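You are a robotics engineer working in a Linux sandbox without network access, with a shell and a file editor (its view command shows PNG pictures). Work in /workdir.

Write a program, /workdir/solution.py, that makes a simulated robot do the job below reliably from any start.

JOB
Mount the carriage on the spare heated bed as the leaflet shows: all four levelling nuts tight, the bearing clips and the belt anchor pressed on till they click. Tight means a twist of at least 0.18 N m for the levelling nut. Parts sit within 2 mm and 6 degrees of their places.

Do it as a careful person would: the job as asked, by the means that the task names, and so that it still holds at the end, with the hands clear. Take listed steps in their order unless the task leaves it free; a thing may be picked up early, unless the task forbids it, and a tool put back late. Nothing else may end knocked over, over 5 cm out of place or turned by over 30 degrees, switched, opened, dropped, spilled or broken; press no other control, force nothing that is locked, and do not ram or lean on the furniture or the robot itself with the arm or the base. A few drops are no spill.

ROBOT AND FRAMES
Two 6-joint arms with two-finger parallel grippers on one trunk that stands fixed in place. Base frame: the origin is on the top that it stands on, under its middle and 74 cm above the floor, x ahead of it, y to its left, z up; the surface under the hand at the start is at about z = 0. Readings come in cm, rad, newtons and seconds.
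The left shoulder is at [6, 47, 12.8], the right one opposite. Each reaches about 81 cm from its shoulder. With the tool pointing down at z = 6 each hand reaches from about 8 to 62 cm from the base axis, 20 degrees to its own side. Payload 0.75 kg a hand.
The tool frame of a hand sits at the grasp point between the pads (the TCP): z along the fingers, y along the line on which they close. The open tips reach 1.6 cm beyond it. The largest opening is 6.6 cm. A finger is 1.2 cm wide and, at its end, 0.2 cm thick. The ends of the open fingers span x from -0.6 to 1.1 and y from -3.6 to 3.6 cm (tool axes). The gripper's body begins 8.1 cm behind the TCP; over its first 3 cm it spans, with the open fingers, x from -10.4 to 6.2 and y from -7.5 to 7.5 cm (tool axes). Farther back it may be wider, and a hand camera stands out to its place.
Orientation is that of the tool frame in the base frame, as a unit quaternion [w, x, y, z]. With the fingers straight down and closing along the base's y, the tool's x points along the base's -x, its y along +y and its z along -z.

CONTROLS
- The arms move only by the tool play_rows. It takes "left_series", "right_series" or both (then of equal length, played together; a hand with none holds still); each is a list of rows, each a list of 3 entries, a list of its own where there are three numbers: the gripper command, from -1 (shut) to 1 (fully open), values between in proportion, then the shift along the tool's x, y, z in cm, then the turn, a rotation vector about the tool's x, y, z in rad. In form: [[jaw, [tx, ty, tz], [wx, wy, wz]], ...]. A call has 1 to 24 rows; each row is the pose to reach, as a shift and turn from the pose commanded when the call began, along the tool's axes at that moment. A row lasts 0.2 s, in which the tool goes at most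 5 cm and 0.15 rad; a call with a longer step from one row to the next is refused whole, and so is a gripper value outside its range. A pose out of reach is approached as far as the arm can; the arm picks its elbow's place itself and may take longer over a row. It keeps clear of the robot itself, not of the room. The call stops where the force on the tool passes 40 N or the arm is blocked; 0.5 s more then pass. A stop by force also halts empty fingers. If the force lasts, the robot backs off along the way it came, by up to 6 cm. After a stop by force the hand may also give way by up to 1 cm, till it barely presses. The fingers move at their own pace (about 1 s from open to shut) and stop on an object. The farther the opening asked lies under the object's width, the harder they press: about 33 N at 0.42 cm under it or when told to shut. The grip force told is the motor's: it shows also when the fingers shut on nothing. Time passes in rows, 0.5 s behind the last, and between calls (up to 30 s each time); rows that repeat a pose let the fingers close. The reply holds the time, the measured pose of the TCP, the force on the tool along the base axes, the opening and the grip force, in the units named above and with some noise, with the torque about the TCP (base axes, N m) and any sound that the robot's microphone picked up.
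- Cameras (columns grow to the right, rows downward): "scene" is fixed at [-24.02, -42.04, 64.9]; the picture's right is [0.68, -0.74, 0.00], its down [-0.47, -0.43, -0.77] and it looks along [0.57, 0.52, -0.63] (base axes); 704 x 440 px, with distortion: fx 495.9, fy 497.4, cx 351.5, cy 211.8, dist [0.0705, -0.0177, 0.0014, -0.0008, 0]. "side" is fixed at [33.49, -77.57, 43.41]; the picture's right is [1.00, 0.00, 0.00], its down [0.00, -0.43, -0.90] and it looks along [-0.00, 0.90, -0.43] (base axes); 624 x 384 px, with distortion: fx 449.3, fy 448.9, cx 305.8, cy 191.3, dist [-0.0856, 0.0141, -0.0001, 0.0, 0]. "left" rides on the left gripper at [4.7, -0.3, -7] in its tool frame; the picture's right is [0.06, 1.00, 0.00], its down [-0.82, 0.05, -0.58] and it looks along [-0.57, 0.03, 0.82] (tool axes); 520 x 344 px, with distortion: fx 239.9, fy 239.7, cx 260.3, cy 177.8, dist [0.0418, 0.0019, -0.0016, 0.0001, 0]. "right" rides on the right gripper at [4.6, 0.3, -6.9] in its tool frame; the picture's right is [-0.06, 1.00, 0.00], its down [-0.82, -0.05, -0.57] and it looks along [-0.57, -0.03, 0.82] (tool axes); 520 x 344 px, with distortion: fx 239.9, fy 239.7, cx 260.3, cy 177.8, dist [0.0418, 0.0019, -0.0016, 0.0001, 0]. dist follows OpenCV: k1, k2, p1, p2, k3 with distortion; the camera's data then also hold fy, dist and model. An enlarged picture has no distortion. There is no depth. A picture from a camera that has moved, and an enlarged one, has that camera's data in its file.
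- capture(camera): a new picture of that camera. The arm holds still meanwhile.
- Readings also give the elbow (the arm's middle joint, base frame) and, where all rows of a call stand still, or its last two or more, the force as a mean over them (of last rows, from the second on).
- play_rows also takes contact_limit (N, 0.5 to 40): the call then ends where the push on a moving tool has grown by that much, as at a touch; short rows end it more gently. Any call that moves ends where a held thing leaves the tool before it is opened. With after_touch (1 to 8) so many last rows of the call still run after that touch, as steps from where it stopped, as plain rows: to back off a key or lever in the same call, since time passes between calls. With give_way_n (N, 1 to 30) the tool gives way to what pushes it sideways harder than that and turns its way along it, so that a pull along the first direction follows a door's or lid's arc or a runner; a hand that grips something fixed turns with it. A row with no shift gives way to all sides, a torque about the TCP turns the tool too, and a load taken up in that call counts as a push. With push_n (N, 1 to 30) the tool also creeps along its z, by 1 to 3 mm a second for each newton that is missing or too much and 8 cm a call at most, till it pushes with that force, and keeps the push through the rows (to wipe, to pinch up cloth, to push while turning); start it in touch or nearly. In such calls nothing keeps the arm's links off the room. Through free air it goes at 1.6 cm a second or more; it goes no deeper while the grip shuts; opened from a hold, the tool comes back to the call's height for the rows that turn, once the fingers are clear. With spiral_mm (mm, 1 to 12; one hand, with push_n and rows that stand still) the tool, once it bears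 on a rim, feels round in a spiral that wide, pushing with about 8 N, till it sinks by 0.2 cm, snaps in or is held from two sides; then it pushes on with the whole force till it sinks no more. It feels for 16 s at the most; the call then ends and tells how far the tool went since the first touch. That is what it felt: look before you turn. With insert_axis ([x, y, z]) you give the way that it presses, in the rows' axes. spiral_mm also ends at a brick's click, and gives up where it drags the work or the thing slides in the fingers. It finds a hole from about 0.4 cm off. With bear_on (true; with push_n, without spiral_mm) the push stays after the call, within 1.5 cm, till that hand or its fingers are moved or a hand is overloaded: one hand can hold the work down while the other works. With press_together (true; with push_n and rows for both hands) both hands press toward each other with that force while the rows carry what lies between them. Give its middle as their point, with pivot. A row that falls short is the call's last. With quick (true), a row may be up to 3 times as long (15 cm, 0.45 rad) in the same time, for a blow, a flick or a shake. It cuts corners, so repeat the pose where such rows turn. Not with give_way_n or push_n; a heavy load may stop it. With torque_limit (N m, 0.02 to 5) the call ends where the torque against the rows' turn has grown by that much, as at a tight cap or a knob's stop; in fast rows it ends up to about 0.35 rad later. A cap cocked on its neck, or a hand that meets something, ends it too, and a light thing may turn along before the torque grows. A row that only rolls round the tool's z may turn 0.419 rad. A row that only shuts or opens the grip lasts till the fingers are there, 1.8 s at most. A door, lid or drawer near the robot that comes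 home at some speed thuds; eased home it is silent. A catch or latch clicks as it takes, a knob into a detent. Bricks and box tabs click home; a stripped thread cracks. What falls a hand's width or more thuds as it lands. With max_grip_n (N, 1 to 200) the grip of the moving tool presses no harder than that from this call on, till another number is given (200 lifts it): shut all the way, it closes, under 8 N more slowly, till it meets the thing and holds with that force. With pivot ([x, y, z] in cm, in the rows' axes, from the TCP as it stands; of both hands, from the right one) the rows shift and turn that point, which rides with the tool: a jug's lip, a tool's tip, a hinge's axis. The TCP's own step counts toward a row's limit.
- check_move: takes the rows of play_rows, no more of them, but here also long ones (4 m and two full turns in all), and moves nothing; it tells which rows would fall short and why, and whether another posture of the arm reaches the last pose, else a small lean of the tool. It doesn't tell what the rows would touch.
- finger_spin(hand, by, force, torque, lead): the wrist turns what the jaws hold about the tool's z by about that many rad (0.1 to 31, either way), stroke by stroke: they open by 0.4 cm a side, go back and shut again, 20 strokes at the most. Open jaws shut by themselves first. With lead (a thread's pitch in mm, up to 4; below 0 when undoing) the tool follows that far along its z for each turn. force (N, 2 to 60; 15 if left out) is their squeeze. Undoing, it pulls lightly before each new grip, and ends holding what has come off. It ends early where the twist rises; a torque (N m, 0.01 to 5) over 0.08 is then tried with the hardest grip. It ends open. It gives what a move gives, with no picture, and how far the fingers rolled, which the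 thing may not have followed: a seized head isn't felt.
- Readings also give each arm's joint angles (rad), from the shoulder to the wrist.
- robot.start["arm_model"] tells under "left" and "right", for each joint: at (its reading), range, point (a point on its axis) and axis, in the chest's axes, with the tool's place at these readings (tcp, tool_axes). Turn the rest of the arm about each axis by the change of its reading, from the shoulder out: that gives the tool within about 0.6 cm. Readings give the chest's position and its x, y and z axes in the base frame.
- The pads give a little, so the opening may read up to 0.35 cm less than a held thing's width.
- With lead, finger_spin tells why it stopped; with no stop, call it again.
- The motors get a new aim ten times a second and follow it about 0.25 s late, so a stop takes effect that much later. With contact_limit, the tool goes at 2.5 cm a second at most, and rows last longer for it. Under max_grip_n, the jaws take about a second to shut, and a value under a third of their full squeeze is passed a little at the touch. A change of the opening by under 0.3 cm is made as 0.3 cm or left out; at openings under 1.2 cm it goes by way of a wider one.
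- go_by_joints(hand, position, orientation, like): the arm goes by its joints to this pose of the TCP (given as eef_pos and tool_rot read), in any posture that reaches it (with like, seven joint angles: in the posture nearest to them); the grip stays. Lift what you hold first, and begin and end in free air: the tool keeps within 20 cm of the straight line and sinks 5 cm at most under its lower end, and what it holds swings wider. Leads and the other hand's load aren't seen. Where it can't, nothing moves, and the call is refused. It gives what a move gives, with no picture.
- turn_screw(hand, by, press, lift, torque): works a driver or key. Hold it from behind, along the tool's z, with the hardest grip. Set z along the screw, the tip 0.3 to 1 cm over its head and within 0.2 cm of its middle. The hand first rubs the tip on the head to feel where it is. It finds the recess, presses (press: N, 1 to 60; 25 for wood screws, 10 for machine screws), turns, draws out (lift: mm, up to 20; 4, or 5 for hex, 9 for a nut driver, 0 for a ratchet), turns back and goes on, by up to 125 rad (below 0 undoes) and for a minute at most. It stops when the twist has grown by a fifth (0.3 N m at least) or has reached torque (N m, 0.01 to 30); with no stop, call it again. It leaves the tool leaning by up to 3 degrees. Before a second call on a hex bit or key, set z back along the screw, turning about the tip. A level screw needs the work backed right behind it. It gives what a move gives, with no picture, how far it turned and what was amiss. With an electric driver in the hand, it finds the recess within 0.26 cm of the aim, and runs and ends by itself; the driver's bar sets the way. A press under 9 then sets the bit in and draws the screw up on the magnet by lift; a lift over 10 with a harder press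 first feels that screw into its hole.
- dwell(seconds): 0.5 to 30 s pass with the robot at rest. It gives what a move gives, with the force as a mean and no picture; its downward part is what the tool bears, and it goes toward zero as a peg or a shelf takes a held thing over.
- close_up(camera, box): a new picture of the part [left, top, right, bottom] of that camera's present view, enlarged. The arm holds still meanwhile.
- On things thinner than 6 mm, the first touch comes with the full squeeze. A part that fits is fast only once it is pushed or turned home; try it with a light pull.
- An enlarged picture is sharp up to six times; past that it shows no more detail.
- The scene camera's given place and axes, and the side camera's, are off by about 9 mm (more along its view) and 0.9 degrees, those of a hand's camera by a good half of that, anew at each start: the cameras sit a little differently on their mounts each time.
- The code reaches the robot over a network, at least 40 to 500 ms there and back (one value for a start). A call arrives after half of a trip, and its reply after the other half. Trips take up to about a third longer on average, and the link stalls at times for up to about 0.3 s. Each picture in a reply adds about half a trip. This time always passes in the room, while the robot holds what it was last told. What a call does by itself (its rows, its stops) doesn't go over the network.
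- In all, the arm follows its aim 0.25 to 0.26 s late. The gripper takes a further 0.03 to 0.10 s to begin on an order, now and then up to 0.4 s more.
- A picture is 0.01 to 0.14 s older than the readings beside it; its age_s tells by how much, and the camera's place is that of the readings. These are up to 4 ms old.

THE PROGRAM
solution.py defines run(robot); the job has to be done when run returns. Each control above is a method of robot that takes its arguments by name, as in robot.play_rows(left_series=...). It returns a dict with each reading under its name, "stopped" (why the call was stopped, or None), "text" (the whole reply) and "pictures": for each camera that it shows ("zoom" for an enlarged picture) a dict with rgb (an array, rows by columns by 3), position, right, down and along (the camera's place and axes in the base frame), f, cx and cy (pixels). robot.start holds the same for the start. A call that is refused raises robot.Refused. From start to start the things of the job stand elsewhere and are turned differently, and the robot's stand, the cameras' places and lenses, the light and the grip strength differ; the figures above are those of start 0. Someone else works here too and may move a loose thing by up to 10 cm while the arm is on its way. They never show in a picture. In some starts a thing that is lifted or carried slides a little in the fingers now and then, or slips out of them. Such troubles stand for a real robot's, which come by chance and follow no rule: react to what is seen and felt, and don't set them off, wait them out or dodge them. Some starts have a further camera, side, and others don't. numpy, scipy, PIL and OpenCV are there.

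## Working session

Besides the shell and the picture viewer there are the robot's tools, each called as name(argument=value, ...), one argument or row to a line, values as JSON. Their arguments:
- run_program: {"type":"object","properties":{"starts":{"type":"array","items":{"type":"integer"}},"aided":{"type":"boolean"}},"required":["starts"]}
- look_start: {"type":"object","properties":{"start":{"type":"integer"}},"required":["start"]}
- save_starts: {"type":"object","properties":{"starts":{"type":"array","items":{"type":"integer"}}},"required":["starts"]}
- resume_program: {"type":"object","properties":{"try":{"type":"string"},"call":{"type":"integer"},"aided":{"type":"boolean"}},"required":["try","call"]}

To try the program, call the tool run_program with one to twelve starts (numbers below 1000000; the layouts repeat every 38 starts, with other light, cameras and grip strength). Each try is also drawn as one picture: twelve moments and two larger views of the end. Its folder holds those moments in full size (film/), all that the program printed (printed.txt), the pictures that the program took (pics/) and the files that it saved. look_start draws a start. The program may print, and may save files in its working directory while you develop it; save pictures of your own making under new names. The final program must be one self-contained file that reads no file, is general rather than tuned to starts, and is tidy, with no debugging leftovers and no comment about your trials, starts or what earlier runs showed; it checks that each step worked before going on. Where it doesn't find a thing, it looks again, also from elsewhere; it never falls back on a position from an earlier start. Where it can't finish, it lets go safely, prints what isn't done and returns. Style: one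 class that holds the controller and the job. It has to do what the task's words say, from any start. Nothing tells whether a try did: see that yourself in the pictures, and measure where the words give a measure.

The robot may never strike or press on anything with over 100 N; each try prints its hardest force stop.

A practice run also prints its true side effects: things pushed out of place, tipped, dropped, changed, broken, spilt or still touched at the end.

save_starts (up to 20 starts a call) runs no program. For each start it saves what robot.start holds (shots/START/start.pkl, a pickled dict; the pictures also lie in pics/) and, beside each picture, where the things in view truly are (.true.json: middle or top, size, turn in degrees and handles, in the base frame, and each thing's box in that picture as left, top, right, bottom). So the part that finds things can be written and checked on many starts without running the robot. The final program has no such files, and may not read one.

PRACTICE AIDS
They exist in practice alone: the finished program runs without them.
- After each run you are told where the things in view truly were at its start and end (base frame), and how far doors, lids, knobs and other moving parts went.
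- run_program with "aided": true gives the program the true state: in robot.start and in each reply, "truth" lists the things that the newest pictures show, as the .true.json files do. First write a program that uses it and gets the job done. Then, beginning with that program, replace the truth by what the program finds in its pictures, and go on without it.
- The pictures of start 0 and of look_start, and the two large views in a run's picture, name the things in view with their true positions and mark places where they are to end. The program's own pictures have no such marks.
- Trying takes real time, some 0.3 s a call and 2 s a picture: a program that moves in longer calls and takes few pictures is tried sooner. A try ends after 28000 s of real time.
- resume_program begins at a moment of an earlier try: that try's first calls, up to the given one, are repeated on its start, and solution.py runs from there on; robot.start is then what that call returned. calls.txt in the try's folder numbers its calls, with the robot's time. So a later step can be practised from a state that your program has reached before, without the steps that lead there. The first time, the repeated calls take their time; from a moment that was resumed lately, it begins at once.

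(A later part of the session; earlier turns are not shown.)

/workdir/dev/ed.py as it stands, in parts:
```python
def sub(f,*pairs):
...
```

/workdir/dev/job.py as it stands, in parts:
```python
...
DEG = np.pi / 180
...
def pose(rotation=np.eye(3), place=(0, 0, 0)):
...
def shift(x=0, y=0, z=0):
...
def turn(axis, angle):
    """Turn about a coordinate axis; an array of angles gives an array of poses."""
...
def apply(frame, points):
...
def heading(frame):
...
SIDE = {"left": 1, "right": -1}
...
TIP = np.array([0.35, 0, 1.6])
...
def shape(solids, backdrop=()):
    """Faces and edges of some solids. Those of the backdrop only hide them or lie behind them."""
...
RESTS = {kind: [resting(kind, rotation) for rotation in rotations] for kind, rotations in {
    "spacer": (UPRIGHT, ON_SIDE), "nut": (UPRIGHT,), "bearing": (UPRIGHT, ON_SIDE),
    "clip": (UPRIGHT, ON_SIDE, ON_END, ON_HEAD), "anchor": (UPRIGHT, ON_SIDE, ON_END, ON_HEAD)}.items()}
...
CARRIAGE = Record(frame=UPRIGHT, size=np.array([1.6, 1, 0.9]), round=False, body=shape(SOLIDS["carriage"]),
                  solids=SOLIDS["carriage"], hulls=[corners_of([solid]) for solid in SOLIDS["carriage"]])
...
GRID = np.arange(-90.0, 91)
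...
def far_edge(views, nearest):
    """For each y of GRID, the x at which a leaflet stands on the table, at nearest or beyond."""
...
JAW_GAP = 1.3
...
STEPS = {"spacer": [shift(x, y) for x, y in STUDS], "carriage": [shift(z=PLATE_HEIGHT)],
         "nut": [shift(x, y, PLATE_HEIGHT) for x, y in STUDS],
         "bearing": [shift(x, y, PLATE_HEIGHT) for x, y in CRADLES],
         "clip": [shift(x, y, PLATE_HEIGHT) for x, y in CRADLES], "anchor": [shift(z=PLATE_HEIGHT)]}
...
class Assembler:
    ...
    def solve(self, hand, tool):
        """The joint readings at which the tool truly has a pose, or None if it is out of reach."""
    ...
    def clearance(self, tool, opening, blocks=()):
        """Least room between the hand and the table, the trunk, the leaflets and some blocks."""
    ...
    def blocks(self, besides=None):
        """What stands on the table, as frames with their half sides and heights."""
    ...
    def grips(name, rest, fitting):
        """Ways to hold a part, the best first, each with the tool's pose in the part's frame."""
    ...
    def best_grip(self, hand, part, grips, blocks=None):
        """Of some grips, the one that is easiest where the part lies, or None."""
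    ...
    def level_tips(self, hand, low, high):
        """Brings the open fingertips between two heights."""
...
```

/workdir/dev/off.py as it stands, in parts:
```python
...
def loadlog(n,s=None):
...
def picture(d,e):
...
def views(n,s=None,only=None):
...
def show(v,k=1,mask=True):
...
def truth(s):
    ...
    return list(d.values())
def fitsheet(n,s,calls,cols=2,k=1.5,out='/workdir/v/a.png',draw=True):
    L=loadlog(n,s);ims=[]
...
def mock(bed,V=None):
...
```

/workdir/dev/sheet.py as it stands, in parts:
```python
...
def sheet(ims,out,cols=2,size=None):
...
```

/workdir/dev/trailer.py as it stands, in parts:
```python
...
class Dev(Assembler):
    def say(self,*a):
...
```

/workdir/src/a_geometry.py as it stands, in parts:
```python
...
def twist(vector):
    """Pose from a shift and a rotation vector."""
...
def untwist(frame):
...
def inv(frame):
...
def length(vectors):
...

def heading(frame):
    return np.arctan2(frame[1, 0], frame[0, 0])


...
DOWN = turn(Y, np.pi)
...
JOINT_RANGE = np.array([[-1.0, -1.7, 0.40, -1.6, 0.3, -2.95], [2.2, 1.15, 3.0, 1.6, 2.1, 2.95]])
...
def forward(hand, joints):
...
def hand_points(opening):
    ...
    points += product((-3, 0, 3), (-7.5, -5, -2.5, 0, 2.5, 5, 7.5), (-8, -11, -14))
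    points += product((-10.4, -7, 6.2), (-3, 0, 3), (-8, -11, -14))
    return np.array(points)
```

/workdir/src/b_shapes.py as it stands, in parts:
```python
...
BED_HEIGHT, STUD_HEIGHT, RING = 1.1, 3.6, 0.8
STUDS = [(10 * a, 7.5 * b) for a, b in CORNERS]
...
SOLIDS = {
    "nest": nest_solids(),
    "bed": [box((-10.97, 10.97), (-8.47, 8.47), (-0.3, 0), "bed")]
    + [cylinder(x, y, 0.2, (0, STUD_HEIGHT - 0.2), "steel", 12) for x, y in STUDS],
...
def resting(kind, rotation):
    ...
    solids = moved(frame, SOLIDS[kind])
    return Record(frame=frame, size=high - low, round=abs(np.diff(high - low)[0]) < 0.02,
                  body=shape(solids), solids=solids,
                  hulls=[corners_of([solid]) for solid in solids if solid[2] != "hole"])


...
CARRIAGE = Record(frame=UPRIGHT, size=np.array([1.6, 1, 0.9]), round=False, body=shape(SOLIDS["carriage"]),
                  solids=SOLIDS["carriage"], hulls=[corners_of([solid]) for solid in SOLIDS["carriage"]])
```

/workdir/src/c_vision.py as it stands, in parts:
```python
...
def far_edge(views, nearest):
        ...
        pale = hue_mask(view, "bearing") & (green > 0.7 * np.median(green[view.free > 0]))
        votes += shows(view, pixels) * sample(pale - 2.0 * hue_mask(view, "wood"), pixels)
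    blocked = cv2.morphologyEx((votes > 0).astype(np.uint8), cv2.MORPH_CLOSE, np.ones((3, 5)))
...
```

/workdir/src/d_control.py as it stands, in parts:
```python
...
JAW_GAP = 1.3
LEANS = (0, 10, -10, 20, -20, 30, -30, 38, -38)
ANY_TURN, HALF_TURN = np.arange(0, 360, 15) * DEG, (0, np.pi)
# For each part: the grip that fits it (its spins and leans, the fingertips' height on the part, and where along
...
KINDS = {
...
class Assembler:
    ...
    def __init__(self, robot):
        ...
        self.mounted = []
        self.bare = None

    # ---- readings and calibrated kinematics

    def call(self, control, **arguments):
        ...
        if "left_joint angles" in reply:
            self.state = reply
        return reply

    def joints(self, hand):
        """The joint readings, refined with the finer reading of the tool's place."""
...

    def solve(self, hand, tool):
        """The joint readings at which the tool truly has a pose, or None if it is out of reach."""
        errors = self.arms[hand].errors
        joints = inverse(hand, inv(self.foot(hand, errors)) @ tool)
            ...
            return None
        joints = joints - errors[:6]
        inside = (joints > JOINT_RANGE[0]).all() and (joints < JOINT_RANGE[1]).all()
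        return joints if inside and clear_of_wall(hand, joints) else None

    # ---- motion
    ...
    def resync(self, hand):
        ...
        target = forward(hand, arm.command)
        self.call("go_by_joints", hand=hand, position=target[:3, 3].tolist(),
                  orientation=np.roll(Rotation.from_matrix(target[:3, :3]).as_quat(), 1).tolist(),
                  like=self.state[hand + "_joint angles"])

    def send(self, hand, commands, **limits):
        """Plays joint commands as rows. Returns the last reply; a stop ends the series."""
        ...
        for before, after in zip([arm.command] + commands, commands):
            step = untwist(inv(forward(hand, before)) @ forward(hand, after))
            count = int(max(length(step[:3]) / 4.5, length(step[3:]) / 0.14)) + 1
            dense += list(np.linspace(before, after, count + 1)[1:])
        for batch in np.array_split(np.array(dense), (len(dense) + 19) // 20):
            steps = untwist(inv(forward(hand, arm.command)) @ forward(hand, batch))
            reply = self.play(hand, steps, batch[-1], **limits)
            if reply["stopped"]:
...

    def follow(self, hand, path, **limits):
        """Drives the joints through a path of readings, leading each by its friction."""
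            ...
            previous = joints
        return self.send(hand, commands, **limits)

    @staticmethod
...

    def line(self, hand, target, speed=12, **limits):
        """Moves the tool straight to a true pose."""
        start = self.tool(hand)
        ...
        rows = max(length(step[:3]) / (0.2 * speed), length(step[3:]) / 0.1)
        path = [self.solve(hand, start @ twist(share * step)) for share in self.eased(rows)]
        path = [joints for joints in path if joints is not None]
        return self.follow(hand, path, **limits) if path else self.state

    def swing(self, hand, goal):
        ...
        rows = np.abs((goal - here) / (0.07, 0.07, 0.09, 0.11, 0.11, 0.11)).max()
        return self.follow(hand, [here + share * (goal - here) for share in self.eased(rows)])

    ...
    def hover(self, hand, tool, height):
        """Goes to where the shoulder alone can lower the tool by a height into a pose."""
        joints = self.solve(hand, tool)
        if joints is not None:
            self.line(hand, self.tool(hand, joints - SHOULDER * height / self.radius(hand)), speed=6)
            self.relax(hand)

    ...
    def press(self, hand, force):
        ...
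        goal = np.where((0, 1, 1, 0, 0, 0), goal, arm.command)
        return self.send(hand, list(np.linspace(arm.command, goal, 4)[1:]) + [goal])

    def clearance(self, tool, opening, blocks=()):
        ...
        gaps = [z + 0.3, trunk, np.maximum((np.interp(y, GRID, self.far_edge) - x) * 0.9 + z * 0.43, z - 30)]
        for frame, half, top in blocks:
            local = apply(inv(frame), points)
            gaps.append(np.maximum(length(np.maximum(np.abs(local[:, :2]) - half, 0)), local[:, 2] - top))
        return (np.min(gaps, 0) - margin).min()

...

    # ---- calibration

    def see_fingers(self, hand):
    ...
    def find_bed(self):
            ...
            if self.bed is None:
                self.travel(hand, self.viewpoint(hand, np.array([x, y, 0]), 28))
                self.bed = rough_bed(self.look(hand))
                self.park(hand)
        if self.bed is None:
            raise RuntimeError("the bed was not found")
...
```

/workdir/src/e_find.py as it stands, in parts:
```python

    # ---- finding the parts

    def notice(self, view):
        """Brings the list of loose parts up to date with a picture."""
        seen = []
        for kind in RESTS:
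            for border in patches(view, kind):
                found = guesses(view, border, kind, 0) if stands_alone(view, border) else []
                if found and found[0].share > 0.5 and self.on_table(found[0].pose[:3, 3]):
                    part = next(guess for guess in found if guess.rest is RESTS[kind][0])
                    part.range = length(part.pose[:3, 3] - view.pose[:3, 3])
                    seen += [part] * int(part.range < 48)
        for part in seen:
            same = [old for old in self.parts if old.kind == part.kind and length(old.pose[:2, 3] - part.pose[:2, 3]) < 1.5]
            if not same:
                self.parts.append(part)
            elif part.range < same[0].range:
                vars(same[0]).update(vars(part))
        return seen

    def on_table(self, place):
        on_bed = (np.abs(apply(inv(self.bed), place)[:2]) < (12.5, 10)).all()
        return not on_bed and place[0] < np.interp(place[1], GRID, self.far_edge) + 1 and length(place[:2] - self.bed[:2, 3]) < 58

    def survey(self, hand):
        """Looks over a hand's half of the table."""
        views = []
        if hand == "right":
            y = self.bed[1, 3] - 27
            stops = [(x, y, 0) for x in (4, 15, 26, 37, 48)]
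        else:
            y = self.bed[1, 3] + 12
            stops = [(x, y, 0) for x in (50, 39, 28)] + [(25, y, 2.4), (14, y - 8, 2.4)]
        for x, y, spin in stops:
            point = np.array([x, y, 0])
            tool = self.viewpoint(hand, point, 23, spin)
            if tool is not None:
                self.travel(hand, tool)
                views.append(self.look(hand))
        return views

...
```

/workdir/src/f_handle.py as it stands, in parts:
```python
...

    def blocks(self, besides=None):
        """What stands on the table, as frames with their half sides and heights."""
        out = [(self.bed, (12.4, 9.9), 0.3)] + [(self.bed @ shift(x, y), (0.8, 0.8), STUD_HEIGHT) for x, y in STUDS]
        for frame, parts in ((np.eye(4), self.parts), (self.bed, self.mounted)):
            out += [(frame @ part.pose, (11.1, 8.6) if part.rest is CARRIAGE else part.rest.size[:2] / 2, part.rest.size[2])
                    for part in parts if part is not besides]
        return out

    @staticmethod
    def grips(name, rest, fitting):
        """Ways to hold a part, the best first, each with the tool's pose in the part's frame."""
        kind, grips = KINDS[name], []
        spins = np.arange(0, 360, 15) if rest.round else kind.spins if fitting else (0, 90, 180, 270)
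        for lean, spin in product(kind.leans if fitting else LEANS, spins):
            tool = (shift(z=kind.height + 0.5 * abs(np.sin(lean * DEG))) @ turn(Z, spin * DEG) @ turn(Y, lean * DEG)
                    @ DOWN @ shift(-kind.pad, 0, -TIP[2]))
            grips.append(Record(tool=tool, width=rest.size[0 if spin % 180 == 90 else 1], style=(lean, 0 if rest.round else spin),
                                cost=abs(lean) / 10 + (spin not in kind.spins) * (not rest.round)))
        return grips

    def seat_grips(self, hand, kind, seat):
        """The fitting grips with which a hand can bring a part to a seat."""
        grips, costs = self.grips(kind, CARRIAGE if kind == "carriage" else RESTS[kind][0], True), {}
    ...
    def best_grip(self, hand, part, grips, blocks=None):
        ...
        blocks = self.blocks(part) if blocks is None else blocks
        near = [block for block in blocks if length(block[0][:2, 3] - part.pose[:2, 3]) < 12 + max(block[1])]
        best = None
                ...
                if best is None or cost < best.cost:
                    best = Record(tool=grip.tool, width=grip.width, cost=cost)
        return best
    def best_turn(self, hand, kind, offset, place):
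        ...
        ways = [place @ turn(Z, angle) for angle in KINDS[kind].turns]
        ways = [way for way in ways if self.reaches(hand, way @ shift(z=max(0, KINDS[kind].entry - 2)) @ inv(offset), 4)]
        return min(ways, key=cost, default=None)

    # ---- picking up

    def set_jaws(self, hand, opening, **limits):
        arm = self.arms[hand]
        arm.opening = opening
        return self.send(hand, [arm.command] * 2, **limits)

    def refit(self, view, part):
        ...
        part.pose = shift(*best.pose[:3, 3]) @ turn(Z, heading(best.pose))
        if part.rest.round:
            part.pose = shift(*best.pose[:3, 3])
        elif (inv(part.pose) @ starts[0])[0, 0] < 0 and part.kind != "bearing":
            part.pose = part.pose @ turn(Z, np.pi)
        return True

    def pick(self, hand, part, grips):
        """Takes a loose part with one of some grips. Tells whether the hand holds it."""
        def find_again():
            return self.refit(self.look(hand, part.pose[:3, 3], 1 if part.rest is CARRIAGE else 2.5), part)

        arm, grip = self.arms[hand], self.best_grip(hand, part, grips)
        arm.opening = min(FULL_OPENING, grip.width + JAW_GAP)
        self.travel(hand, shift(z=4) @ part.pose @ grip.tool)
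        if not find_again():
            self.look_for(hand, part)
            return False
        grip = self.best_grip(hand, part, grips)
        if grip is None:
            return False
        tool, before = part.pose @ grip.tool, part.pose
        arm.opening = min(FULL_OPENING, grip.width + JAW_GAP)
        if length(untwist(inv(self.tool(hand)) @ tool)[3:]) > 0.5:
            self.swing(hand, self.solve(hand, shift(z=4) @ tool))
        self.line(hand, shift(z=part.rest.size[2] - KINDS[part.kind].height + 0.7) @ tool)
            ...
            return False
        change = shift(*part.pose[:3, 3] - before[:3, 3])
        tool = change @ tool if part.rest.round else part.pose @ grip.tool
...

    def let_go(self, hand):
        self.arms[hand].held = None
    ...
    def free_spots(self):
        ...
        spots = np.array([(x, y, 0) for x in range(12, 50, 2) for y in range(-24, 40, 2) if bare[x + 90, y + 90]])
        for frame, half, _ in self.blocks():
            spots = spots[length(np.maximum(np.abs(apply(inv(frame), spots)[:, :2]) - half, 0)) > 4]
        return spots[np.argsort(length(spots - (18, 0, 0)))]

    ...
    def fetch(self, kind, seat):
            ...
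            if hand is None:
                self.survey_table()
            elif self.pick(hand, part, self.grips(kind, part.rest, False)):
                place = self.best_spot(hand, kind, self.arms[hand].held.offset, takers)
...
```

```bash
cd /workdir/dev; cat > cover.py <<'E'
from off import *
B=pickle.load(open('dev/beds2.pkl','rb'))
NAMES={'bed carriage':'carriage','silicone spacer':'spacer','linear bearing':'bearing','levelling nut':'nut','bearing clip':'clip','belt anchor':'anchor'}
def world(s):
    b=B[s%38];bed=b if np.shape(b)==(4,4) else shift(b[0],b[1],1.1)@turn(Z,b[2])
    j=mock(bed);y=GRID-bed[1,3];j.far_edge=np.where((y>-20)&(y<28),bed[0,3]+21.5,np.where((y>-70)&(y<-49),57.,72.));j.far_edge[GRID>57+(bed[1,3]-8)]=47
    for t in truth(s):
        k=NAMES[t['name']];a=t.get('yaw',0)*DEG+(np.pi/2 if k=='bearing' else 0)
        j.parts.append(Record(kind=k,rest=CARRIAGE if k=='carriage' else RESTS[k][0],pose=shift(*t['centre'][:2],t['foot_top_z'][0]+.4 if k=='carriage' else 0)@turn(Z,a)))
    return j
if __name__=='__main__':
  print(B[13],[t for t in truth(51) if t['centre'][0] in(47.3,53.0)])
  for s in range(38):
    j=world(s);out=[]
    for k,seats in STEPS.items():
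        for p in [p for p in j.parts if p.kind==k and k!='carriage']:
            best=-9
            for h in SIDE:
                for g in j.grips(k,p.rest,False):
                    t=p.pose@g.tool;q=j.solve(h,t)
                    if q is not None and j.solve(h,shift(z=4)@t) is not None and q[2]>.5: best=max(best,j.clearance(t,g.width+JAW_GAP,j.blocks(p)))
            if best<.6: out.append((k,*p.pose[:2,3].round(1).tolist(),round(float(best),2)))
        j.parts=[p for p in j.parts if p.kind!=k]
        for seat in seats: j.mounted.append(Record(kind=k,rest=CARRIAGE if k=='carriage' else RESTS[k][0],pose=seat))
    print(s,out)
E
python cover.py | grep -v '\[\]$'
```

```text
[[-0.  -1.   0.  34.7]
 [ 1.  -0.   0.   8.3]
 [ 0.   0.   1.   1.1]
 [ 0.   0.   0.   1. ]] [{'name': 'linear bearing', 'centre': [47.3, 3.1, 0.7], 'size': [1.5, 2.4, 1.5], 'yaw': 130.0, 'tilt': 0, 'foot_top_z': [0.0, 1.5]}, {'name': 'bearing clip', 'centre': [53.0, -3.8, 1.0], 'size': [2.9, 1.6, 1.9], 'yaw': 162.0, 'tilt': 0, 'foot_top_z': [0.0, 1.9], 'box': [333, 206, 353, 229]}]
9 [('clip', 48.0, 3.6, 0.55)]
10 [('bearing', 37.3, 21.6, 0.39)]
13 [('bearing', 46.7, -2.1, 0.33), ('bearing', 47.3, 3.1, 0.16)]
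18 [('bearing', 59.7, -13.0, -2.57)]
22 [('spacer', 47.6, 5.2, 0.0), ('spacer', 20.2, 10.1, 0.07), ('clip', 67.1, -16.9, -2.8)]
23 [('bearing', 23.7, 13.7, 0.58)]
25 [('spacer', 48.3, 5.5, 0.11)]
35 [('bearing', 61.3, -13.8, -0.9)]
```

```bash
cd /workdir/dev; sed -i "s/+(np.pi\/2 if k=='bearing' else 0)//" cover.py; python cover.py | grep -v '\[\]$' | tail -n +5; cat > t3.py <<'E'
from off import *
L=loadlog(36,60);ns=[e['n'] for e in L if e.get('tag')=='look'];print([(e['n'],e['hand'][0]) for e in L if e.get('tag')=='look' and 1430<e['n']<1520])
V=views(36,60,[n for n in ns if 1436<n<1475]);j=mock(V[-1].bed,V)
print([(p.kind[:2],*p.pose[:2,3].round(1).tolist(),round(heading(p.pose)*57)) for p in j.parts]);print(' '.join('%d:%d'%(y,x) for y,x,x0 in zip(GRID[1:],j.far_edge[1:],j.far_edge) if abs(x-x0)>0))
p=Record(kind='clip',rest=RESTS['clip'][0],pose=shift(67.1,-16.9)@turn(Z,[t for t in truth(60) if t['centre'][0]==67.1][0]['yaw']*DEG));print(heading(p.pose)*57)
import job;job.LEANS=(20,-20,30,-30,38,-38,45,-45,52,-52)
for h in SIDE:
  for g in j.grips('clip',p.rest,False):
    t=p.pose@g.tool;q=j.solve(h,t);q2=j.solve(h,shift(z=4)@t)
    if q is not None: print(h,g.style,q.round(2),q2 is not None,round(j.clearance(t,g.width+JAW_GAP),2),round(j.clearance(shift(z=4)@t,g.width+JAW_GAP),2))
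ims=[]
for v in V[-6:]:
    im=show(v,1);cv2.putText(im,'%d'%v.n,(5,20),0,.6,(255,255,255),2);ims.append(im)
sheet(ims,'/workdir/v/a.png',3)
E
python t3.py
```

```text
9 [('clip', 48.0, 3.6, 0.55)]
10 [('bearing', 37.3, 21.6, 0.36)]
13 [('bearing', 46.7, -2.1, 0.14), ('bearing', 47.3, 3.1, -0.11)]
18 [('bearing', 59.7, -13.0, -1.45)]
22 [('spacer', 47.6, 5.2, 0.0), ('spacer', 20.2, 10.1, 0.07), ('clip', 67.1, -16.9, -2.8)]
23 [('bearing', 23.7, 13.7, 0.46)]
25 [('spacer', 48.3, 5.5, 0.11)]
35 [('bearing', 61.3, -13.8, -0.38)]
[(1435, 'r'), (1441, 'l'), (1443, 'l'), (1445, 'l'), (1449, 'l'), (1451, 'l'), (1457, 'r'), (1459, 'r'), (1461, 'r'), (1463, 'r'), (1465, 'r'), (1470, 'l'), (1472, 'l'), (1474, 'l'), (1478, 'l'), (1480, 'l'), (1486, 'r'), (1488, 'r'), (1490, 'r'), (1492, 'r'), (1494, 'r'), (1499, 'l'), (1501, 'l'), (1503, 'l'), (1507, 'l'), (1509, 'l'), (1515, 'r'), (1517, 'r'), (1519, 'r')]
[('nu', 43.9, -4.8, 0), ('nu', 45.4, 17.8, 0), ('be', 20.4, 9.2, 36), ('an', 22.1, -3.6, 36), ('cl', 67.6, -16.9, 0)]
-57:57 -42:80 -11:56 32:57 35:58 36:62 37:66 38:70 39:74 40:78 41:80 46:82 47:85 48:87 49:89
177.08110590734466
right (30, 0) [ 0.55  1.03  0.65 -0.33  1.03 -2.45] True -3.91 -2.19
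right (-30, 180) [ 0.54  1.07  0.58 -0.32  1.07  0.67] True -4.25 -2.53
right (38, 0) [ 0.57  0.93  0.91 -0.51  0.8  -2.27] True -2.89 -1.17
right (-38, 180) [ 0.57  0.95  0.87 -0.5   0.82  0.85] True -3.16 -1.44
right (45, 0) [ 0.59  0.89  1.06 -0.74  0.66 -2.04] True -2.11 -0.39
right (-45, 180) [ 0.59  0.9   1.03 -0.72  0.67  1.07] True -2.31 -0.59
right (52, 0) [ 0.61  0.87  1.17 -1.05  0.58 -1.73] True -1.99 0.26
right (-52, 180) [ 0.61  0.87  1.14 -1.03  0.58  1.37] True -1.59 0.13
```

View /workdir/v/a.png

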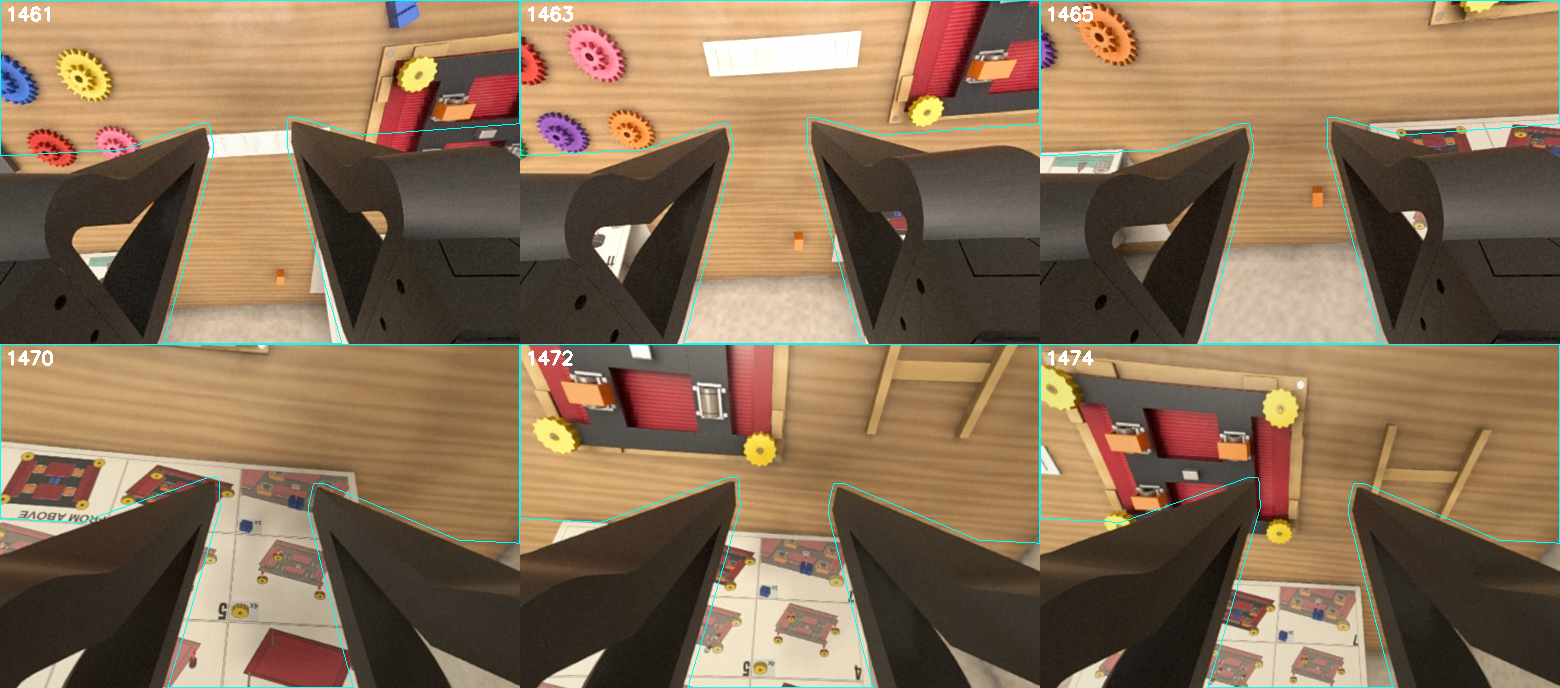

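```bash
cd /workdir/dev; cat > t4.py <<'E'
from off import *
L=loadlog(36,60)
for e in L:
    if 193<=e['n']<=204 and 'r' in e:
        r=e['r'];k=e['kw'];print(e['n'],e['name'],r.get('right_eef_pos'),r.get('right_wrist_force'),r.get('right_gripper_width'),r.get('right_gripper_force'),len(k.get('right_series',[])),np.round(k['right_series'][-1][1],2) if 'right_series' in k else '',r['stopped'] and r['text'][:600])
    if e.get('tag')=='look' and 193<=e['n']<=204: print('look',e['n'],apply(e['tool'],TIP),e['tool'][:3,2],e['joints'])
E
python t4.py; grep -n '^\[19[0-9] \|^\[20[0-4] ' ../runs/036_start60/dev.txt | cut -c1-150; sed -n 200,204p ../runs/036_start60/calls.txt | cut -c1-200
```

```text
193 play_rows [37.47, -32.0, 4.06] [2.0, 0.4, 3.6] 2.91 0.0 4 [-0.12 -0.04  2.12] None
194 close_up None None None None 0  None
look 194 [ 37.68 -31.92   2.45] [ 0.  0. -1.] [0.44 0.16 2.03 0.02 0.97 0.14]
195 play_rows [37.69, -32.01, 3.03] [1.3, 0.7, 2.6] 2.91 0.0 4 [-0.22 -0.22  1.06] None
196 play_rows [37.65, -31.96, 3.0] [0.2, 0.0, -0.4] 2.91 0.1 3 [-0.4   0.07 -0.77] None
197 play_rows [37.62, -32.08, 2.78] [-0.3, 0.2, 2.9] 2.91 0.1 4 [ 0.27 -0.05  0.92] None
198 play_rows [37.56, -32.1, 2.55] [-1.1, -0.4, 0.7] 2.91 0.0 2 [ 0.04 -0.01  0.15] None
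199 play_rows [37.58, -32.12, 2.42] [-0.5, 0.9, 1.7] 2.91 0.1 2 [ 0.04 -0.01  0.15] None
200 play_rows [37.49, -32.14, 2.16] [-2.5, -1.0, 0.3] 2.91 0.0 2 [ 0.04 -0.01  0.15] None
201 play_rows [37.48, -32.14, 2.16] [-1.1, 0.2, -1.2] 2.91 0.1 3 [-0.16 -0.01 -0.5 ] None
202 play_rows [37.57, -32.17, 2.46] [-1.7, -1.3, 3.5] 1.38 32.5 2 [ 0.  0. -0.] clock: 333.4
left_eef_pos: [33.37, 47.12, 20.64]
left_tool_rot: [-0.004, -0.015, 1.0, -0.005]
left_wrist_force: [0.6, -0.1, 0.8]
left_mean force: [0.76, 0.05, 0.37]
left_wrist_torque: [-0.01, 0.08, -0.01]
left_gripper_width: 2.39
left_gripper_force: 0.0
left_joint angles: [-0.012, -0.271, 0.0, 1.932, 0.012, 1.491, 0.014]
left_elbow: [3.7, 47.02, 43.3]
right_eef_pos: [37.57, -32.17, 2.46]
right_tool_rot: [-0.009, -0.149, 0.989, 0.004]
right_wrist_force: [-1.7, -1.3, 3.5]
right_mean force: [0.12, 0.53, 1.59]
right_wrist_torque: [-0.01, -0.16, 0.03]
right_gripper_width: 1.38
right_gripper_force: 
203 go_by_joints [37.5, -32.21, 2.46] [-0.3, -0.9, -0.8] 1.4 31.9 0  None
204 play_rows [37.56, -32.13, 5.35] [-1.0, -0.8, -4.1] 1.4 32.2 6 [-0.19  0.1  -3.74] None
61:[196 327s]   trim [-0.   0.   0.2]
62:[198 329s]   feel 0.25 0.00 [ 37.77 -32.02] [-1.1, -0.4, 0.7]
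63:[199 330s]   feel 0.12 0.02 [ 37.79 -32.04] [-0.5, 0.9, 1.7]
64:[200 331s]   feel -0.15 0.00 [ 37.69 -32.06] [-2.5, -1.0, 0.3]
65:[202 333s] NOTE play_rows {'stopped': 'stopped in row 1 (right hand): the force on the tool passed its limit at 40 N (the readings are from after t
66:[203 334s] picked spacer [ 37.69 -31.95   0.02] [0.31 0.1  2.12] 1.4
200 331.2 s play_rows
201 332.4 s play_rows
202 333.4 s play_rows
203 334.3 s go_by_joints
204 336.1 s play_rows
```

```bash
cd /workdir/dev; cat > slides.py <<'E'
import re,sys,glob,numpy as np
np.set_printoptions(precision=2,suppress=True,linewidth=200)
for f in sorted(glob.glob('/workdir/runs/%s_start*/dev.txt'%sys.argv[1])):
    out=[];last=None;D=[]
    for l in open(f):
        v=[np.array(x.split(),float) for x in re.findall(r'\[([-0-9. e]+)\]',l)] if ('picked' in l or 'gauge' in l) else None
        if 'picked' in l: last=v[1];kind=l.split()[3];tl=None
        elif 'gauge' in l and last is not None:
            sc=float(l.split()[3]);d=v[1]-last;dt=0 if tl is None else np.abs(v[2]-tl).max();D.append(d)
            if np.abs(d).max()>.25 or dt>3 or sc<.5: out.append('%s %s %s %.1f s%.2f'%(l.split()[0],kind,d,dt,sc))
            last=v[1];tl=v[2]
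    print(f.split('/')[-2],len(D),*out,sep='\n   ')
E
python slides.py 036; grep -h -o "'heard': '[^']*'" ../runs/03*/dev.txt | sort | uniq -c
```

```text
036_start41
   65
   [284 spacer [0.   0.06 0.  ] 0.0 s0.49
   [287 spacer [0. 0. 0.] 0.0 s0.46
   [288 spacer [0. 0. 0.] 0.0 s0.45
   [768 nut [-0.02  0.6   0.  ] 0.0 s0.86
036_start43
   69
   [146 spacer [0. 0. 0.] 0.0 s0.46
   [243 spacer [0. 0. 0.] 0.0 s0.44
036_start47
   61
   [137 spacer [0. 0. 0.] 0.0 s0.45
036_start51
   73
   [144 spacer [0. 0. 0.] 0.0 s0.45
   [151 spacer [0. 0. 0.] 0.0 s0.46
   [189 spacer [0. 0. 0.] 0.0 s0.43
036_start52
   71
   [134 spacer [0. 0. 0.] 0.0 s0.42
   [146 spacer [0. 0. 0.] 0.0 s0.42
   [219 spacer [0. 0. 0.] 0.0 s0.40
   [222 spacer [0. 0. 0.] 0.0 s0.39
   [223 spacer [0. 0. 0.] 0.0 s0.16
   [233 spacer [0. 0. 0.] 0.0 s0.40
   [234 spacer [0. 0. 0.] 0.0 s0.13
036_start60
   73
   [133 spacer [0. 0. 0.] 0.0 s0.44
   [240 spacer [0.   0.07 0.  ] 0.0 s0.39
   [243 spacer [0. 0. 0.] 0.0 s0.39
   [244 spacer [0. 0. 0.] 0.0 s0.29
   [256 spacer [0. 0. 0.] 0.0 s0.38
   [257 spacer [0. 0. 0.] 0.0 s0.34
   [505 nut [ 0.05 -0.31 -0.01] 0.0 s0.91
036_start67
   7
036_start74
   16
   [142 spacer [0. 0. 0.] 0.0 s0.44
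   [153 spacer [0. 0. 0.] 0.0 s0.48
   [263 spacer [ 0.   -0.02  0.  ] 0.0 s0.33
   [266 spacer [0. 0. 0.] 0.0 s0.40
   [267 spacer [0. 0. 0.] 0.0 s0.24
     38 'heard': 'snap'
```

```bash
cd /workdir/dev; cat ed.py; cp -r ../src ../src_036; cat > p1.py <<'E'
from ed import *
sub('a_geometry.py','''    points += product((-10.4, -7, 6.2), (-3, 0, 3), (-8, -11, -14))
''','''    points += product((-10.4, -7, 6.2), (-3, 0, 3), (-8, -11, -14))
    points += product([6.2], (-2, 2), [-6.5])
''')
sub('b_shapes.py','''    return Record(frame=frame, size=high - low, round=abs(np.diff(high - low)[0]) < 0.02,
                  body=shape(solids), solids=solids,
''','''    size = high - low
    is_round = abs(size[0] - size[1]) < 0.02
    return Record(frame=frame, size=size, round=is_round, body=shape(solids), solids=solids,
                  blocks=[((0, 0), size[0] / 2, size[2]) if is_round else (size[:2] / 2, 0, size[2])],
''','''                  solids=SOLIDS["carriage"], hulls=[corners_of([solid]) for solid in SOLIDS["carriage"]])
''','''                  solids=SOLIDS["carriage"], blocks=[((11.1, 8.6), 0, 0), ((6.7, 4.9), 0, 0.9)],
                  hulls=[corners_of([solid]) for solid in SOLIDS["carriage"]])
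''')
sub('d_control.py','''LEANS = (0, 10, -10, 20, -20, 30, -30, 38, -38)
''','''LEANS = (0, 10, -10, 20, -20, 30, -30, 38, -38, 45, -45)
# In a tight place the jaws may be turned and tipped by so many degrees from a part's faces; it then follows them.
SKEWS = list(product((0, 15, -15), (0, 12, -12)))
''','''        self.bare = None
''','''        self.bare = None
        self.clicks = 0
        self.surveys = 0
''','''            self.state = reply
        return reply
''','''            self.state = reply
        self.clicks += any(sound in str(reply.get("heard")) for sound in ("snap", "click"))
        return reply
''','''    def solve(self, hand, tool):
        """The joint readings at which the tool truly has a pose, or None if it is out of reach."""
''','''    def solve(self, hand, tool, roll=None):
        """The joint readings at which the tool truly has a pose, or None if it is out of reach.

        Coming from a given roll, the wrist stays at the end of its range rather than jump to the other end.
        """
''','''        joints = joints - errors[:6]
''','''        joints = joints - errors[:6]
        if roll is not None:
            joints[5] = np.clip(np.unwrap([roll, joints[5]])[1], *0.999 * JOINT_RANGE[:, 5])
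''','''        self.call("go_by_joints", hand=hand, position=target[:3, 3].tolist(),
                  orientation=np.roll(Rotation.from_matrix(target[:3, :3]).as_quat(), 1).tolist(),
                  like=self.state[hand + "_joint angles"])
''','''        try:
            self.call("go_by_joints", hand=hand, position=target[:3, 3].tolist(), like=self.state[hand + "_joint angles"],
                      orientation=np.roll(Rotation.from_matrix(target[:3, :3]).as_quat(), 1).tolist())
        except self.robot.Refused:
            arm.command = joints
''','''            step = untwist(inv(forward(hand, before)) @ forward(hand, after))
            count = int(max(length(step[:3]) / 4.5, length(step[3:]) / 0.14)) + 1
            dense += list(np.linspace(before, after, count + 1)[1:])
''','''            for count in range(int(np.abs(after - before).max() / 0.15) + 1, 200):
                between = np.linspace(before, after, count + 1)
                steps = untwist(inv(forward(hand, between[:-1])) @ forward(hand, between[1:]))
                if length(steps[:, :3]).max() < 4.5 and length(steps[:, 3:]).max() < 0.14:
                    break
            dense += list(between[1:])
''','''        path = [self.solve(hand, start @ twist(share * step)) for share in self.eased(rows)]
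        path = [joints for joints in path if joints is not None]
        return self.follow(hand, path, **limits) if path else self.state
''','''        path = [self.joints(hand)]
        for share in self.eased(rows):
            joints = self.solve(hand, start @ twist(share * step), path[-1][5])
            path += [] if joints is None else [joints]
        if len(path) > 1:
            self.follow(hand, path[1:])
''','''def line(self, hand, target, speed=12, **limits):
        """Moves the tool straight to a true pose."""''','''def line(self, hand, target, speed=12):
        """Moves the tool straight to a true pose, as far as the arm reaches."""''','''def follow(self, hand, path, **limits):''','''def follow(self, hand, path):''','''        return self.send(hand, commands, **limits)
''','''        self.send(hand, commands)
''','''        return self.follow(hand, [here +''','''        self.follow(hand, [here +''','''def send(self, hand, commands, **limits):''','''def send(self, hand, commands):''','''batch[-1], **limits)''','''batch[-1])''','''        return self.send(hand, list(np.linspace(arm.command, goal, 4)[1:]) + [goal])''','''        self.send(hand, list(np.linspace(arm.command, goal, 4)[1:]) + [goal])''','''        for frame, half, top in blocks:
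            local = apply(inv(frame), points)
            gaps.append(np.maximum(length(np.maximum(np.abs(local[:, :2]) - half, 0)), local[:, 2] - top))
''','''        for frame, half, radius, top in blocks:
            local = apply(inv(frame), points)
            gaps.append(np.maximum(beside(local, half) - radius, local[:, 2] - top))
''','''                self.travel(hand, self.viewpoint(hand, np.array([x, y, 0]), 28))
                self.bed = rough_bed(self.look(hand))
                self.park(hand)
''','''                view = self.look_at(hand, (x, y, 0), 28)
                self.bed = view and rough_bed(view)
                self.park(hand)
''','''    # ---- calibration
''','''    def look_at(self, hand, point, distance, spin=0.0):
        """Goes and takes a picture of a place. Gives None if the hand can't get there."""
        tool = self.viewpoint(hand, np.array(point), distance, spin)
        if tool is None:
            return None
        self.travel(hand, tool)
        return self.look(hand)

    # ---- calibration
''')
sub('a_geometry.py','''def heading(frame):''','''def beside(points, half):
    """Level distance of points from a rectangle round the origin; below zero inside it."""
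    over = np.abs(points[..., :2]) - half
    return length(np.maximum(over, 0)) + np.minimum(over.max(-1), 0)


def heading(frame):''')
open('/workdir/src/e_find.py','w').write('''
    # ---- finding the parts

    def known_work(self, view):
        """The pixels in which a picture shows the carriage or what is mounted."""
        placed = [(self.bed @ part.pose, part) for part in self.mounted]
        placed += [(part.pose, part) for part in self.parts if part.rest is CARRIAGE]
        hulls = [apply(frame, hull) for frame, part in placed for hull in part.rest.hulls]
        return silhouette(view, np.eye(4), [hull for hull in hulls if apply(inv(view.pose), hull)[:, 2].min() > 1], 3)

    def notice(self, view):
        """Brings the list of loose parts up to date with a picture."""
        work = self.known_work(view)
        for kind in RESTS:
            for border in patches(view, kind):
                loose = work[border[:, 1], border[:, 0]].mean() < 0.5 and stands_alone(view, border)
                found = guesses(view, border, kind, 0) if loose else []
                if found and found[0].share > 0.5 and self.on_table(found[0].pose[:3, 3]):
                    part = next(guess for guess in found if guess.rest is RESTS[kind][0])
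                    part.range = length(part.pose[:3, 3] - view.pose[:3, 3])
                    same = [old for old in self.loose(kind) if length(old.pose[:2, 3] - part.pose[:2, 3]) < 1.5]
                    if not same and part.range < 48:
                        self.parts.append(part)
                    elif same and part.range < same[0].range:
                        vars(same[0]).update(vars(part))

    def loose(self, kind):
        return [part for part in self.parts if part.kind == kind]

    def forget(self, part):
        self.parts = [other for other in self.parts if other is not part]

    def on_table(self, place):
        return (beside(apply(inv(self.bed), place), (12.5, 10)) > 0 and length(place[:2] - self.bed[:2, 3]) < 58
                and place[0] < np.interp(place[1], GRID, self.far_edge) + 1)

    def survey(self, hand):
        """Looks over a hand's half of the table, each time from other places."""
        if hand == "right":
            y = self.bed[1, 3] - 27
            stops = [(x, y, 0) for x in (4, 15, 26, 37, 48)]
        else:
            y = self.bed[1, 3] + 12
            stops = [(x, y, 0) for x in (50, 39, 28)] + [(25, y, 2.4), (14, y - 8, 2.4)]
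        ahead, aside, turned = [(0, 0, 0), (5, 8, 0.4), (8, -8, -0.4), (-3, 0, 1.6)][self.surveys % 4]
        views = [self.look_at(hand, (x + ahead, y + aside, 0), 23, spin + turned) for x, y, spin in stops]
        return [view for view in views if view]

    def take_stock(self, views):
        """Maps the table and lists the loose parts anew."""
        self.parts = self.loose("carriage")
        for view in views:
            view.unknown = view.free & ~self.known_work(view)
        if not self.surveys:
            self.far_edge, self.bare = far_edge(views, self.bed[0, 3] + 13), bare_table(views)
        self.surveys += 1
        for view in views:
            self.notice(view)

    def find_carriage(self):
        """Looks over the left of the table until the carriage is seen."""
        self.parts = [part for part in self.parts if part.kind != "carriage"]
        for spin, (x, y) in product((0, 1.2), ((27, 42), (20, 44), (36, 42), (26, 32), (40, 30), (48, 44))):
            view = self.look_at("left", (x, y, 0), 26, spin)
            part = view and Record(kind="carriage", rest=CARRIAGE, pose=rough_carriage(view))
            if part and self.refit(view, part):
                self.parts.append(part)
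                return
        raise RuntimeError("the carriage was not found")

    def look_for(self, hand, part):
        """Looks round the place of a part that is no longer there, from several sides if need be."""
        self.forget(part)
        if part.kind == "carriage":
            self.find_carriage()
            return
        known = len(self.loose(part.kind))
        for spin in heading(self.tool(hand) @ DOWN) + np.array([0, 1.6, -1.6, 3.1]):
            view = self.look_at(hand, apply(shift(*part.pose[:2, 3]) @ turn(Z, spin), (-5, 0, 0)), 21, spin)
            if view:
                self.notice(view)
            if len(self.loose(part.kind)) > known:
                return
''')
sub('c_vision.py','''        votes += shows(view, pixels) * sample(pale - 2.0 * hue_mask(view, "wood"), pixels)''','''        votes += shows(view, pixels) * sample((pale & view.unknown) - 2.0 * hue_mask(view, "wood"), pixels)''')
between('f_handle.py','    def blocks(self','    def seat_grips(','''    def blocks(self, besides=None):
        """What stands on the table, as frames with their half sides, corner radii and heights."""
        out = [(self.bed, (12.4, 9.9), 0, 0.3)] + [(self.bed @ shift(x, y), (0, 0), 0.9, STUD_HEIGHT) for x, y in STUDS]
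        for frame, parts in ((np.eye(4), self.parts), (self.bed, self.mounted)):
            out += [(frame @ part.pose, *block) for part in parts if part is not besides for block in part.rest.blocks]
        return out

    @staticmethod
    def grips(name, rest, fitting):
        """Ways to hold a part, for fitting it or just for moving it, each with the tool's pose in the part's frame."""
        kind, grips = KINDS[name], []
        spins = np.arange(0, 360, 15) if rest.round else kind.spins if fitting else (0, 90, 180, 270)
        skews = SKEWS[:1] if fitting or name == "nut" else SKEWS[:3] if rest.round else SKEWS
        for (turned, tipped), lean, spin in product(skews, kind.leans if fitting else LEANS, spins):
            tips = shift(z=kind.height + 0.5 * abs(np.sin(lean * DEG)) + abs(tipped) / 60) @ turn(Z, spin * DEG)
            skew = tips @ turn(Z, turned * DEG) @ turn(X, tipped * DEG) @ inv(tips)
            grips.append(Record(tool=skew @ tips @ turn(Y, lean * DEG) @ DOWN @ shift(-kind.pad, 0, -TIP[2]), skew=skew,
                                width=rest.size[0 if spin % 180 == 90 else 1], style=(lean, 0 if rest.round else spin),
                                cost=abs(lean) / 10 + (spin not in kind.spins) * (not rest.round) + abs(turned) / 4 + abs(tipped) / 4))
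        return grips

''')
sub('f_handle.py','''        joints = self.solve(hand, tool)
        return 0.2 * abs''','''        joints = self.solve(hand, tool)
        if joints is None:
            return np.inf
        return 0.2 * abs''','''< 12 + max(block[1])]''','''< 14 + max(block[1])]''','''best = Record(tool=grip.tool, width=grip.width, cost=cost)''','''best = Record(**{**vars(grip), "cost": cost})''','''        ways = [way for way in ways if self.reaches(hand, way @ shift(z=max(0, KINDS[kind].entry - 2)) @ inv(offset), 4)]
''','''        ways = [way for way in ways if self.reaches(hand, way @ shift(z=max(0, KINDS[kind].entry - 2)) @ inv(offset), 4)
                and np.isfinite(cost(way))]
''','''    def set_jaws(self, hand, opening, **limits):
        arm = self.arms[hand]
        arm.opening = opening
        return self.send(hand, [arm.command] * 2, **limits)
''','''    def set_jaws(self, hand, opening):
        arm = self.arms[hand]
        arm.opening = opening
        self.send(hand, [arm.command] * 2)
''')
between('f_handle.py','        change = shift(*part.pose','    def let_go(','''        if part.rest.round:
            grip.tool = inv(part.pose) @ shift(*part.pose[:3, 3] - before[:3, 3]) @ tool
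        return self.grasp(hand, part, grip)

    def grasp(self, hand, part, grip):
        """Comes down on a part from just above, shuts the jaws and lifts. Tells whether the hand holds it."""
        tool = part.pose @ grip.tool
        self.hover(hand, tool, 0.8)
        self.trim(hand, shift(*TIP), tool @ shift(*TIP), 0.12, 0.03)
        self.level_tips(hand, apply(tool, TIP)[2] - 0.15, apply(tool, TIP)[2] + 0.22)
        offset = inv(self.tool(hand)) @ part.pose @ grip.skew
        self.set_jaws(hand, 0)
        if abs(self.width(hand) - grip.width) > 0.45:
            self.say('missed', self.width(hand), grip.width)
            self.let_go(hand)
            return False
        self.forget(part)
        self.arms[hand].held = Record(kind=part.kind, rest=part.rest, width=self.width(hand), grip=grip,
                                      offset=shift(y=-offset[1, 3]) @ offset)
        self.say('picked', part.kind, part.pose[:3, 3], offset[:3, 3], self.width(hand), hand, grip.style, untwist(grip.skew)[3:] * 57)
        self.line(hand, shift(z=3) @ self.tool(hand), speed=6)
        return True

''')
sub('f_handle.py','''        for frame, half, _ in self.blocks():
            spots = spots[length(np.maximum(np.abs(apply(inv(frame), spots)[:, :2]) - half, 0)) > 4]
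''','''        for frame, half, radius, _ in self.blocks():
            spots = spots[beside(apply(inv(frame), spots), half) > radius + 4]
''','''                self.survey_table()
''','''                self.take_stock([view for hand in SIDE for view in self.survey(hand)])
''')
E
python p1.py; cd ..; ./mk.sh full; cd dev; python cover.py | grep -v '\[\]$' | tail -n +5
```

```text
def sub(f,*pairs):
    f='/workdir/src/'+f if '/' not in f else f
    s=open(f).read()
    for a,b in zip(pairs[::2],pairs[1::2]):
        assert a in s,(f,a[:70]);s=s.replace(a,b)
    open(f,'w').write(s)
def between(f,a,b,new):
    f='/workdir/src/'+f if '/' not in f else f
    s=open(f).read();i=s.index(a);j=len(s) if b is None else s.index(b,i+1)
    open(f,'w').write(s[:i]+new+s[j:])
1671 dev/job.py
10 [('bearing', 37.3, 21.6, 0.53)]
22 [('spacer', 47.6, 5.2, -0.29), ('spacer', 20.2, 10.1, 0.27)]
25 [('spacer', 48.3, 5.5, 0.11)]
```

```bash
cd /workdir/dev; cat > t5.py <<'E'
from cover import *
for s,x in((22,47.6),(25,48.3),(22,20.2),(22,67.1),(13,47.3),(18,59.7),(35,61.3)):
    j=world(s);p=[p for p in j.parts if p.pose[0,3]==x][0];print(s,j.bed[:2,3],heading(j.bed)*57,[(q.kind,q.pose[:2,3]) for q in j.parts if length(q.pose[:2,3]-p.pose[:2,3])<8])
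    if p.kind!='spacer':
      for k in('spacer','carriage','nut'):
        for seat in STEPS[k]: j.mounted.append(Record(kind=k,rest=CARRIAGE if k=='carriage' else RESTS[k][0],pose=seat))
    for h in SIDE:
        g=j.best_grip(h,p,j.grips(p.kind,p.rest,False))
        if g: t=p.pose@g.tool;print('  ',h,g.style,untwist(g.skew)[3:]*57,round(g.cost,1),j.solve(h,t),[round(j.clearance(t,g.width+JAW_GAP,b),2) for b in ((),j.blocks(p)[:1],j.blocks(p))])
E
python t5.py
```

```text
22 [35.1  8.5] 133.3345812042942 [('spacer', array([47.6,  5.2])), ('bearing', array([51.2, 10. ])), ('bearing', array([50.7,  0.9]))]
25 [35.2  8.4] 0.38106990280414393 [('spacer', array([48.3,  5.5])), ('clip', array([53.5,  3.4]))]
22 [35.1  8.5] 133.3345812042942 [('spacer', array([20.2, 10.1]))]
   left (-38, 0) [-11.53  -3.09   0.  ] 8.5 [ 1.53  0.48  1.77 -0.67  1.27  1.94] [np.float64(0.7), np.float64(0.23), np.float64(0.23)]
   right (-38, 0) [10.34  5.97 -0.  ] 8.4 [ 1.56  0.87  1.04 -0.74  1.21  1.33] [np.float64(0.7), np.float64(0.23), np.float64(0.23)]
22 [35.1  8.5] 133.3345812042942 [('clip', array([ 67.1, -16.9]))]
   right (38, 90) [ 0.   11.94 -0.  ] 9.5 [0.28 1.13 0.53 0.63 1.14 1.65] [np.float64(0.83), np.float64(0.83), np.float64(0.83)]
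13 [34.7  8.3] 89.61205573583433 [('spacer', array([51.8,  3.1])), ('bearing', array([46.7, -2.1])), ('bearing', array([47.3,  3.1])), ('nut', array([51.3,  9.2]))]
   left (-10, 180) [11.94 -0.   -0.  ] 5.0 [ 0.74  0.93  0.79  0.24  1.29 -0.17] [np.float64(0.71), np.float64(0.71), np.float64(0.71)]
   right (-20, 270) [0. 0. 0.] 5.2 [ 0.9   0.98  0.71 -0.08  1.11  0.23] [np.float64(0.92), np.float64(0.56), np.float64(0.22)]
18 [34.7  8.1] 90.1542615261883 [('bearing', array([ 59.7, -13. ])), ('clip', array([ 53.6, -16.7]))]
   right (20, 0) [11.94  0.    0.  ] 6.2 [0.46 0.94 0.8  0.32 1.13 1.69] [np.float64(0.73), np.float64(0.73), np.float64(0.73)]
35 [34.7  8.3] 88.87485607678727 [('bearing', array([ 61.3, -13.8])), ('nut', array([ 55.4, -16.1]))]
   right (-20, 270) [ -0.   -11.94   0.  ] 6.6 [0.5  0.9  0.86 0.16 1.   0.16] [np.float64(0.79), np.float64(0.79), np.float64(0.79)]
```

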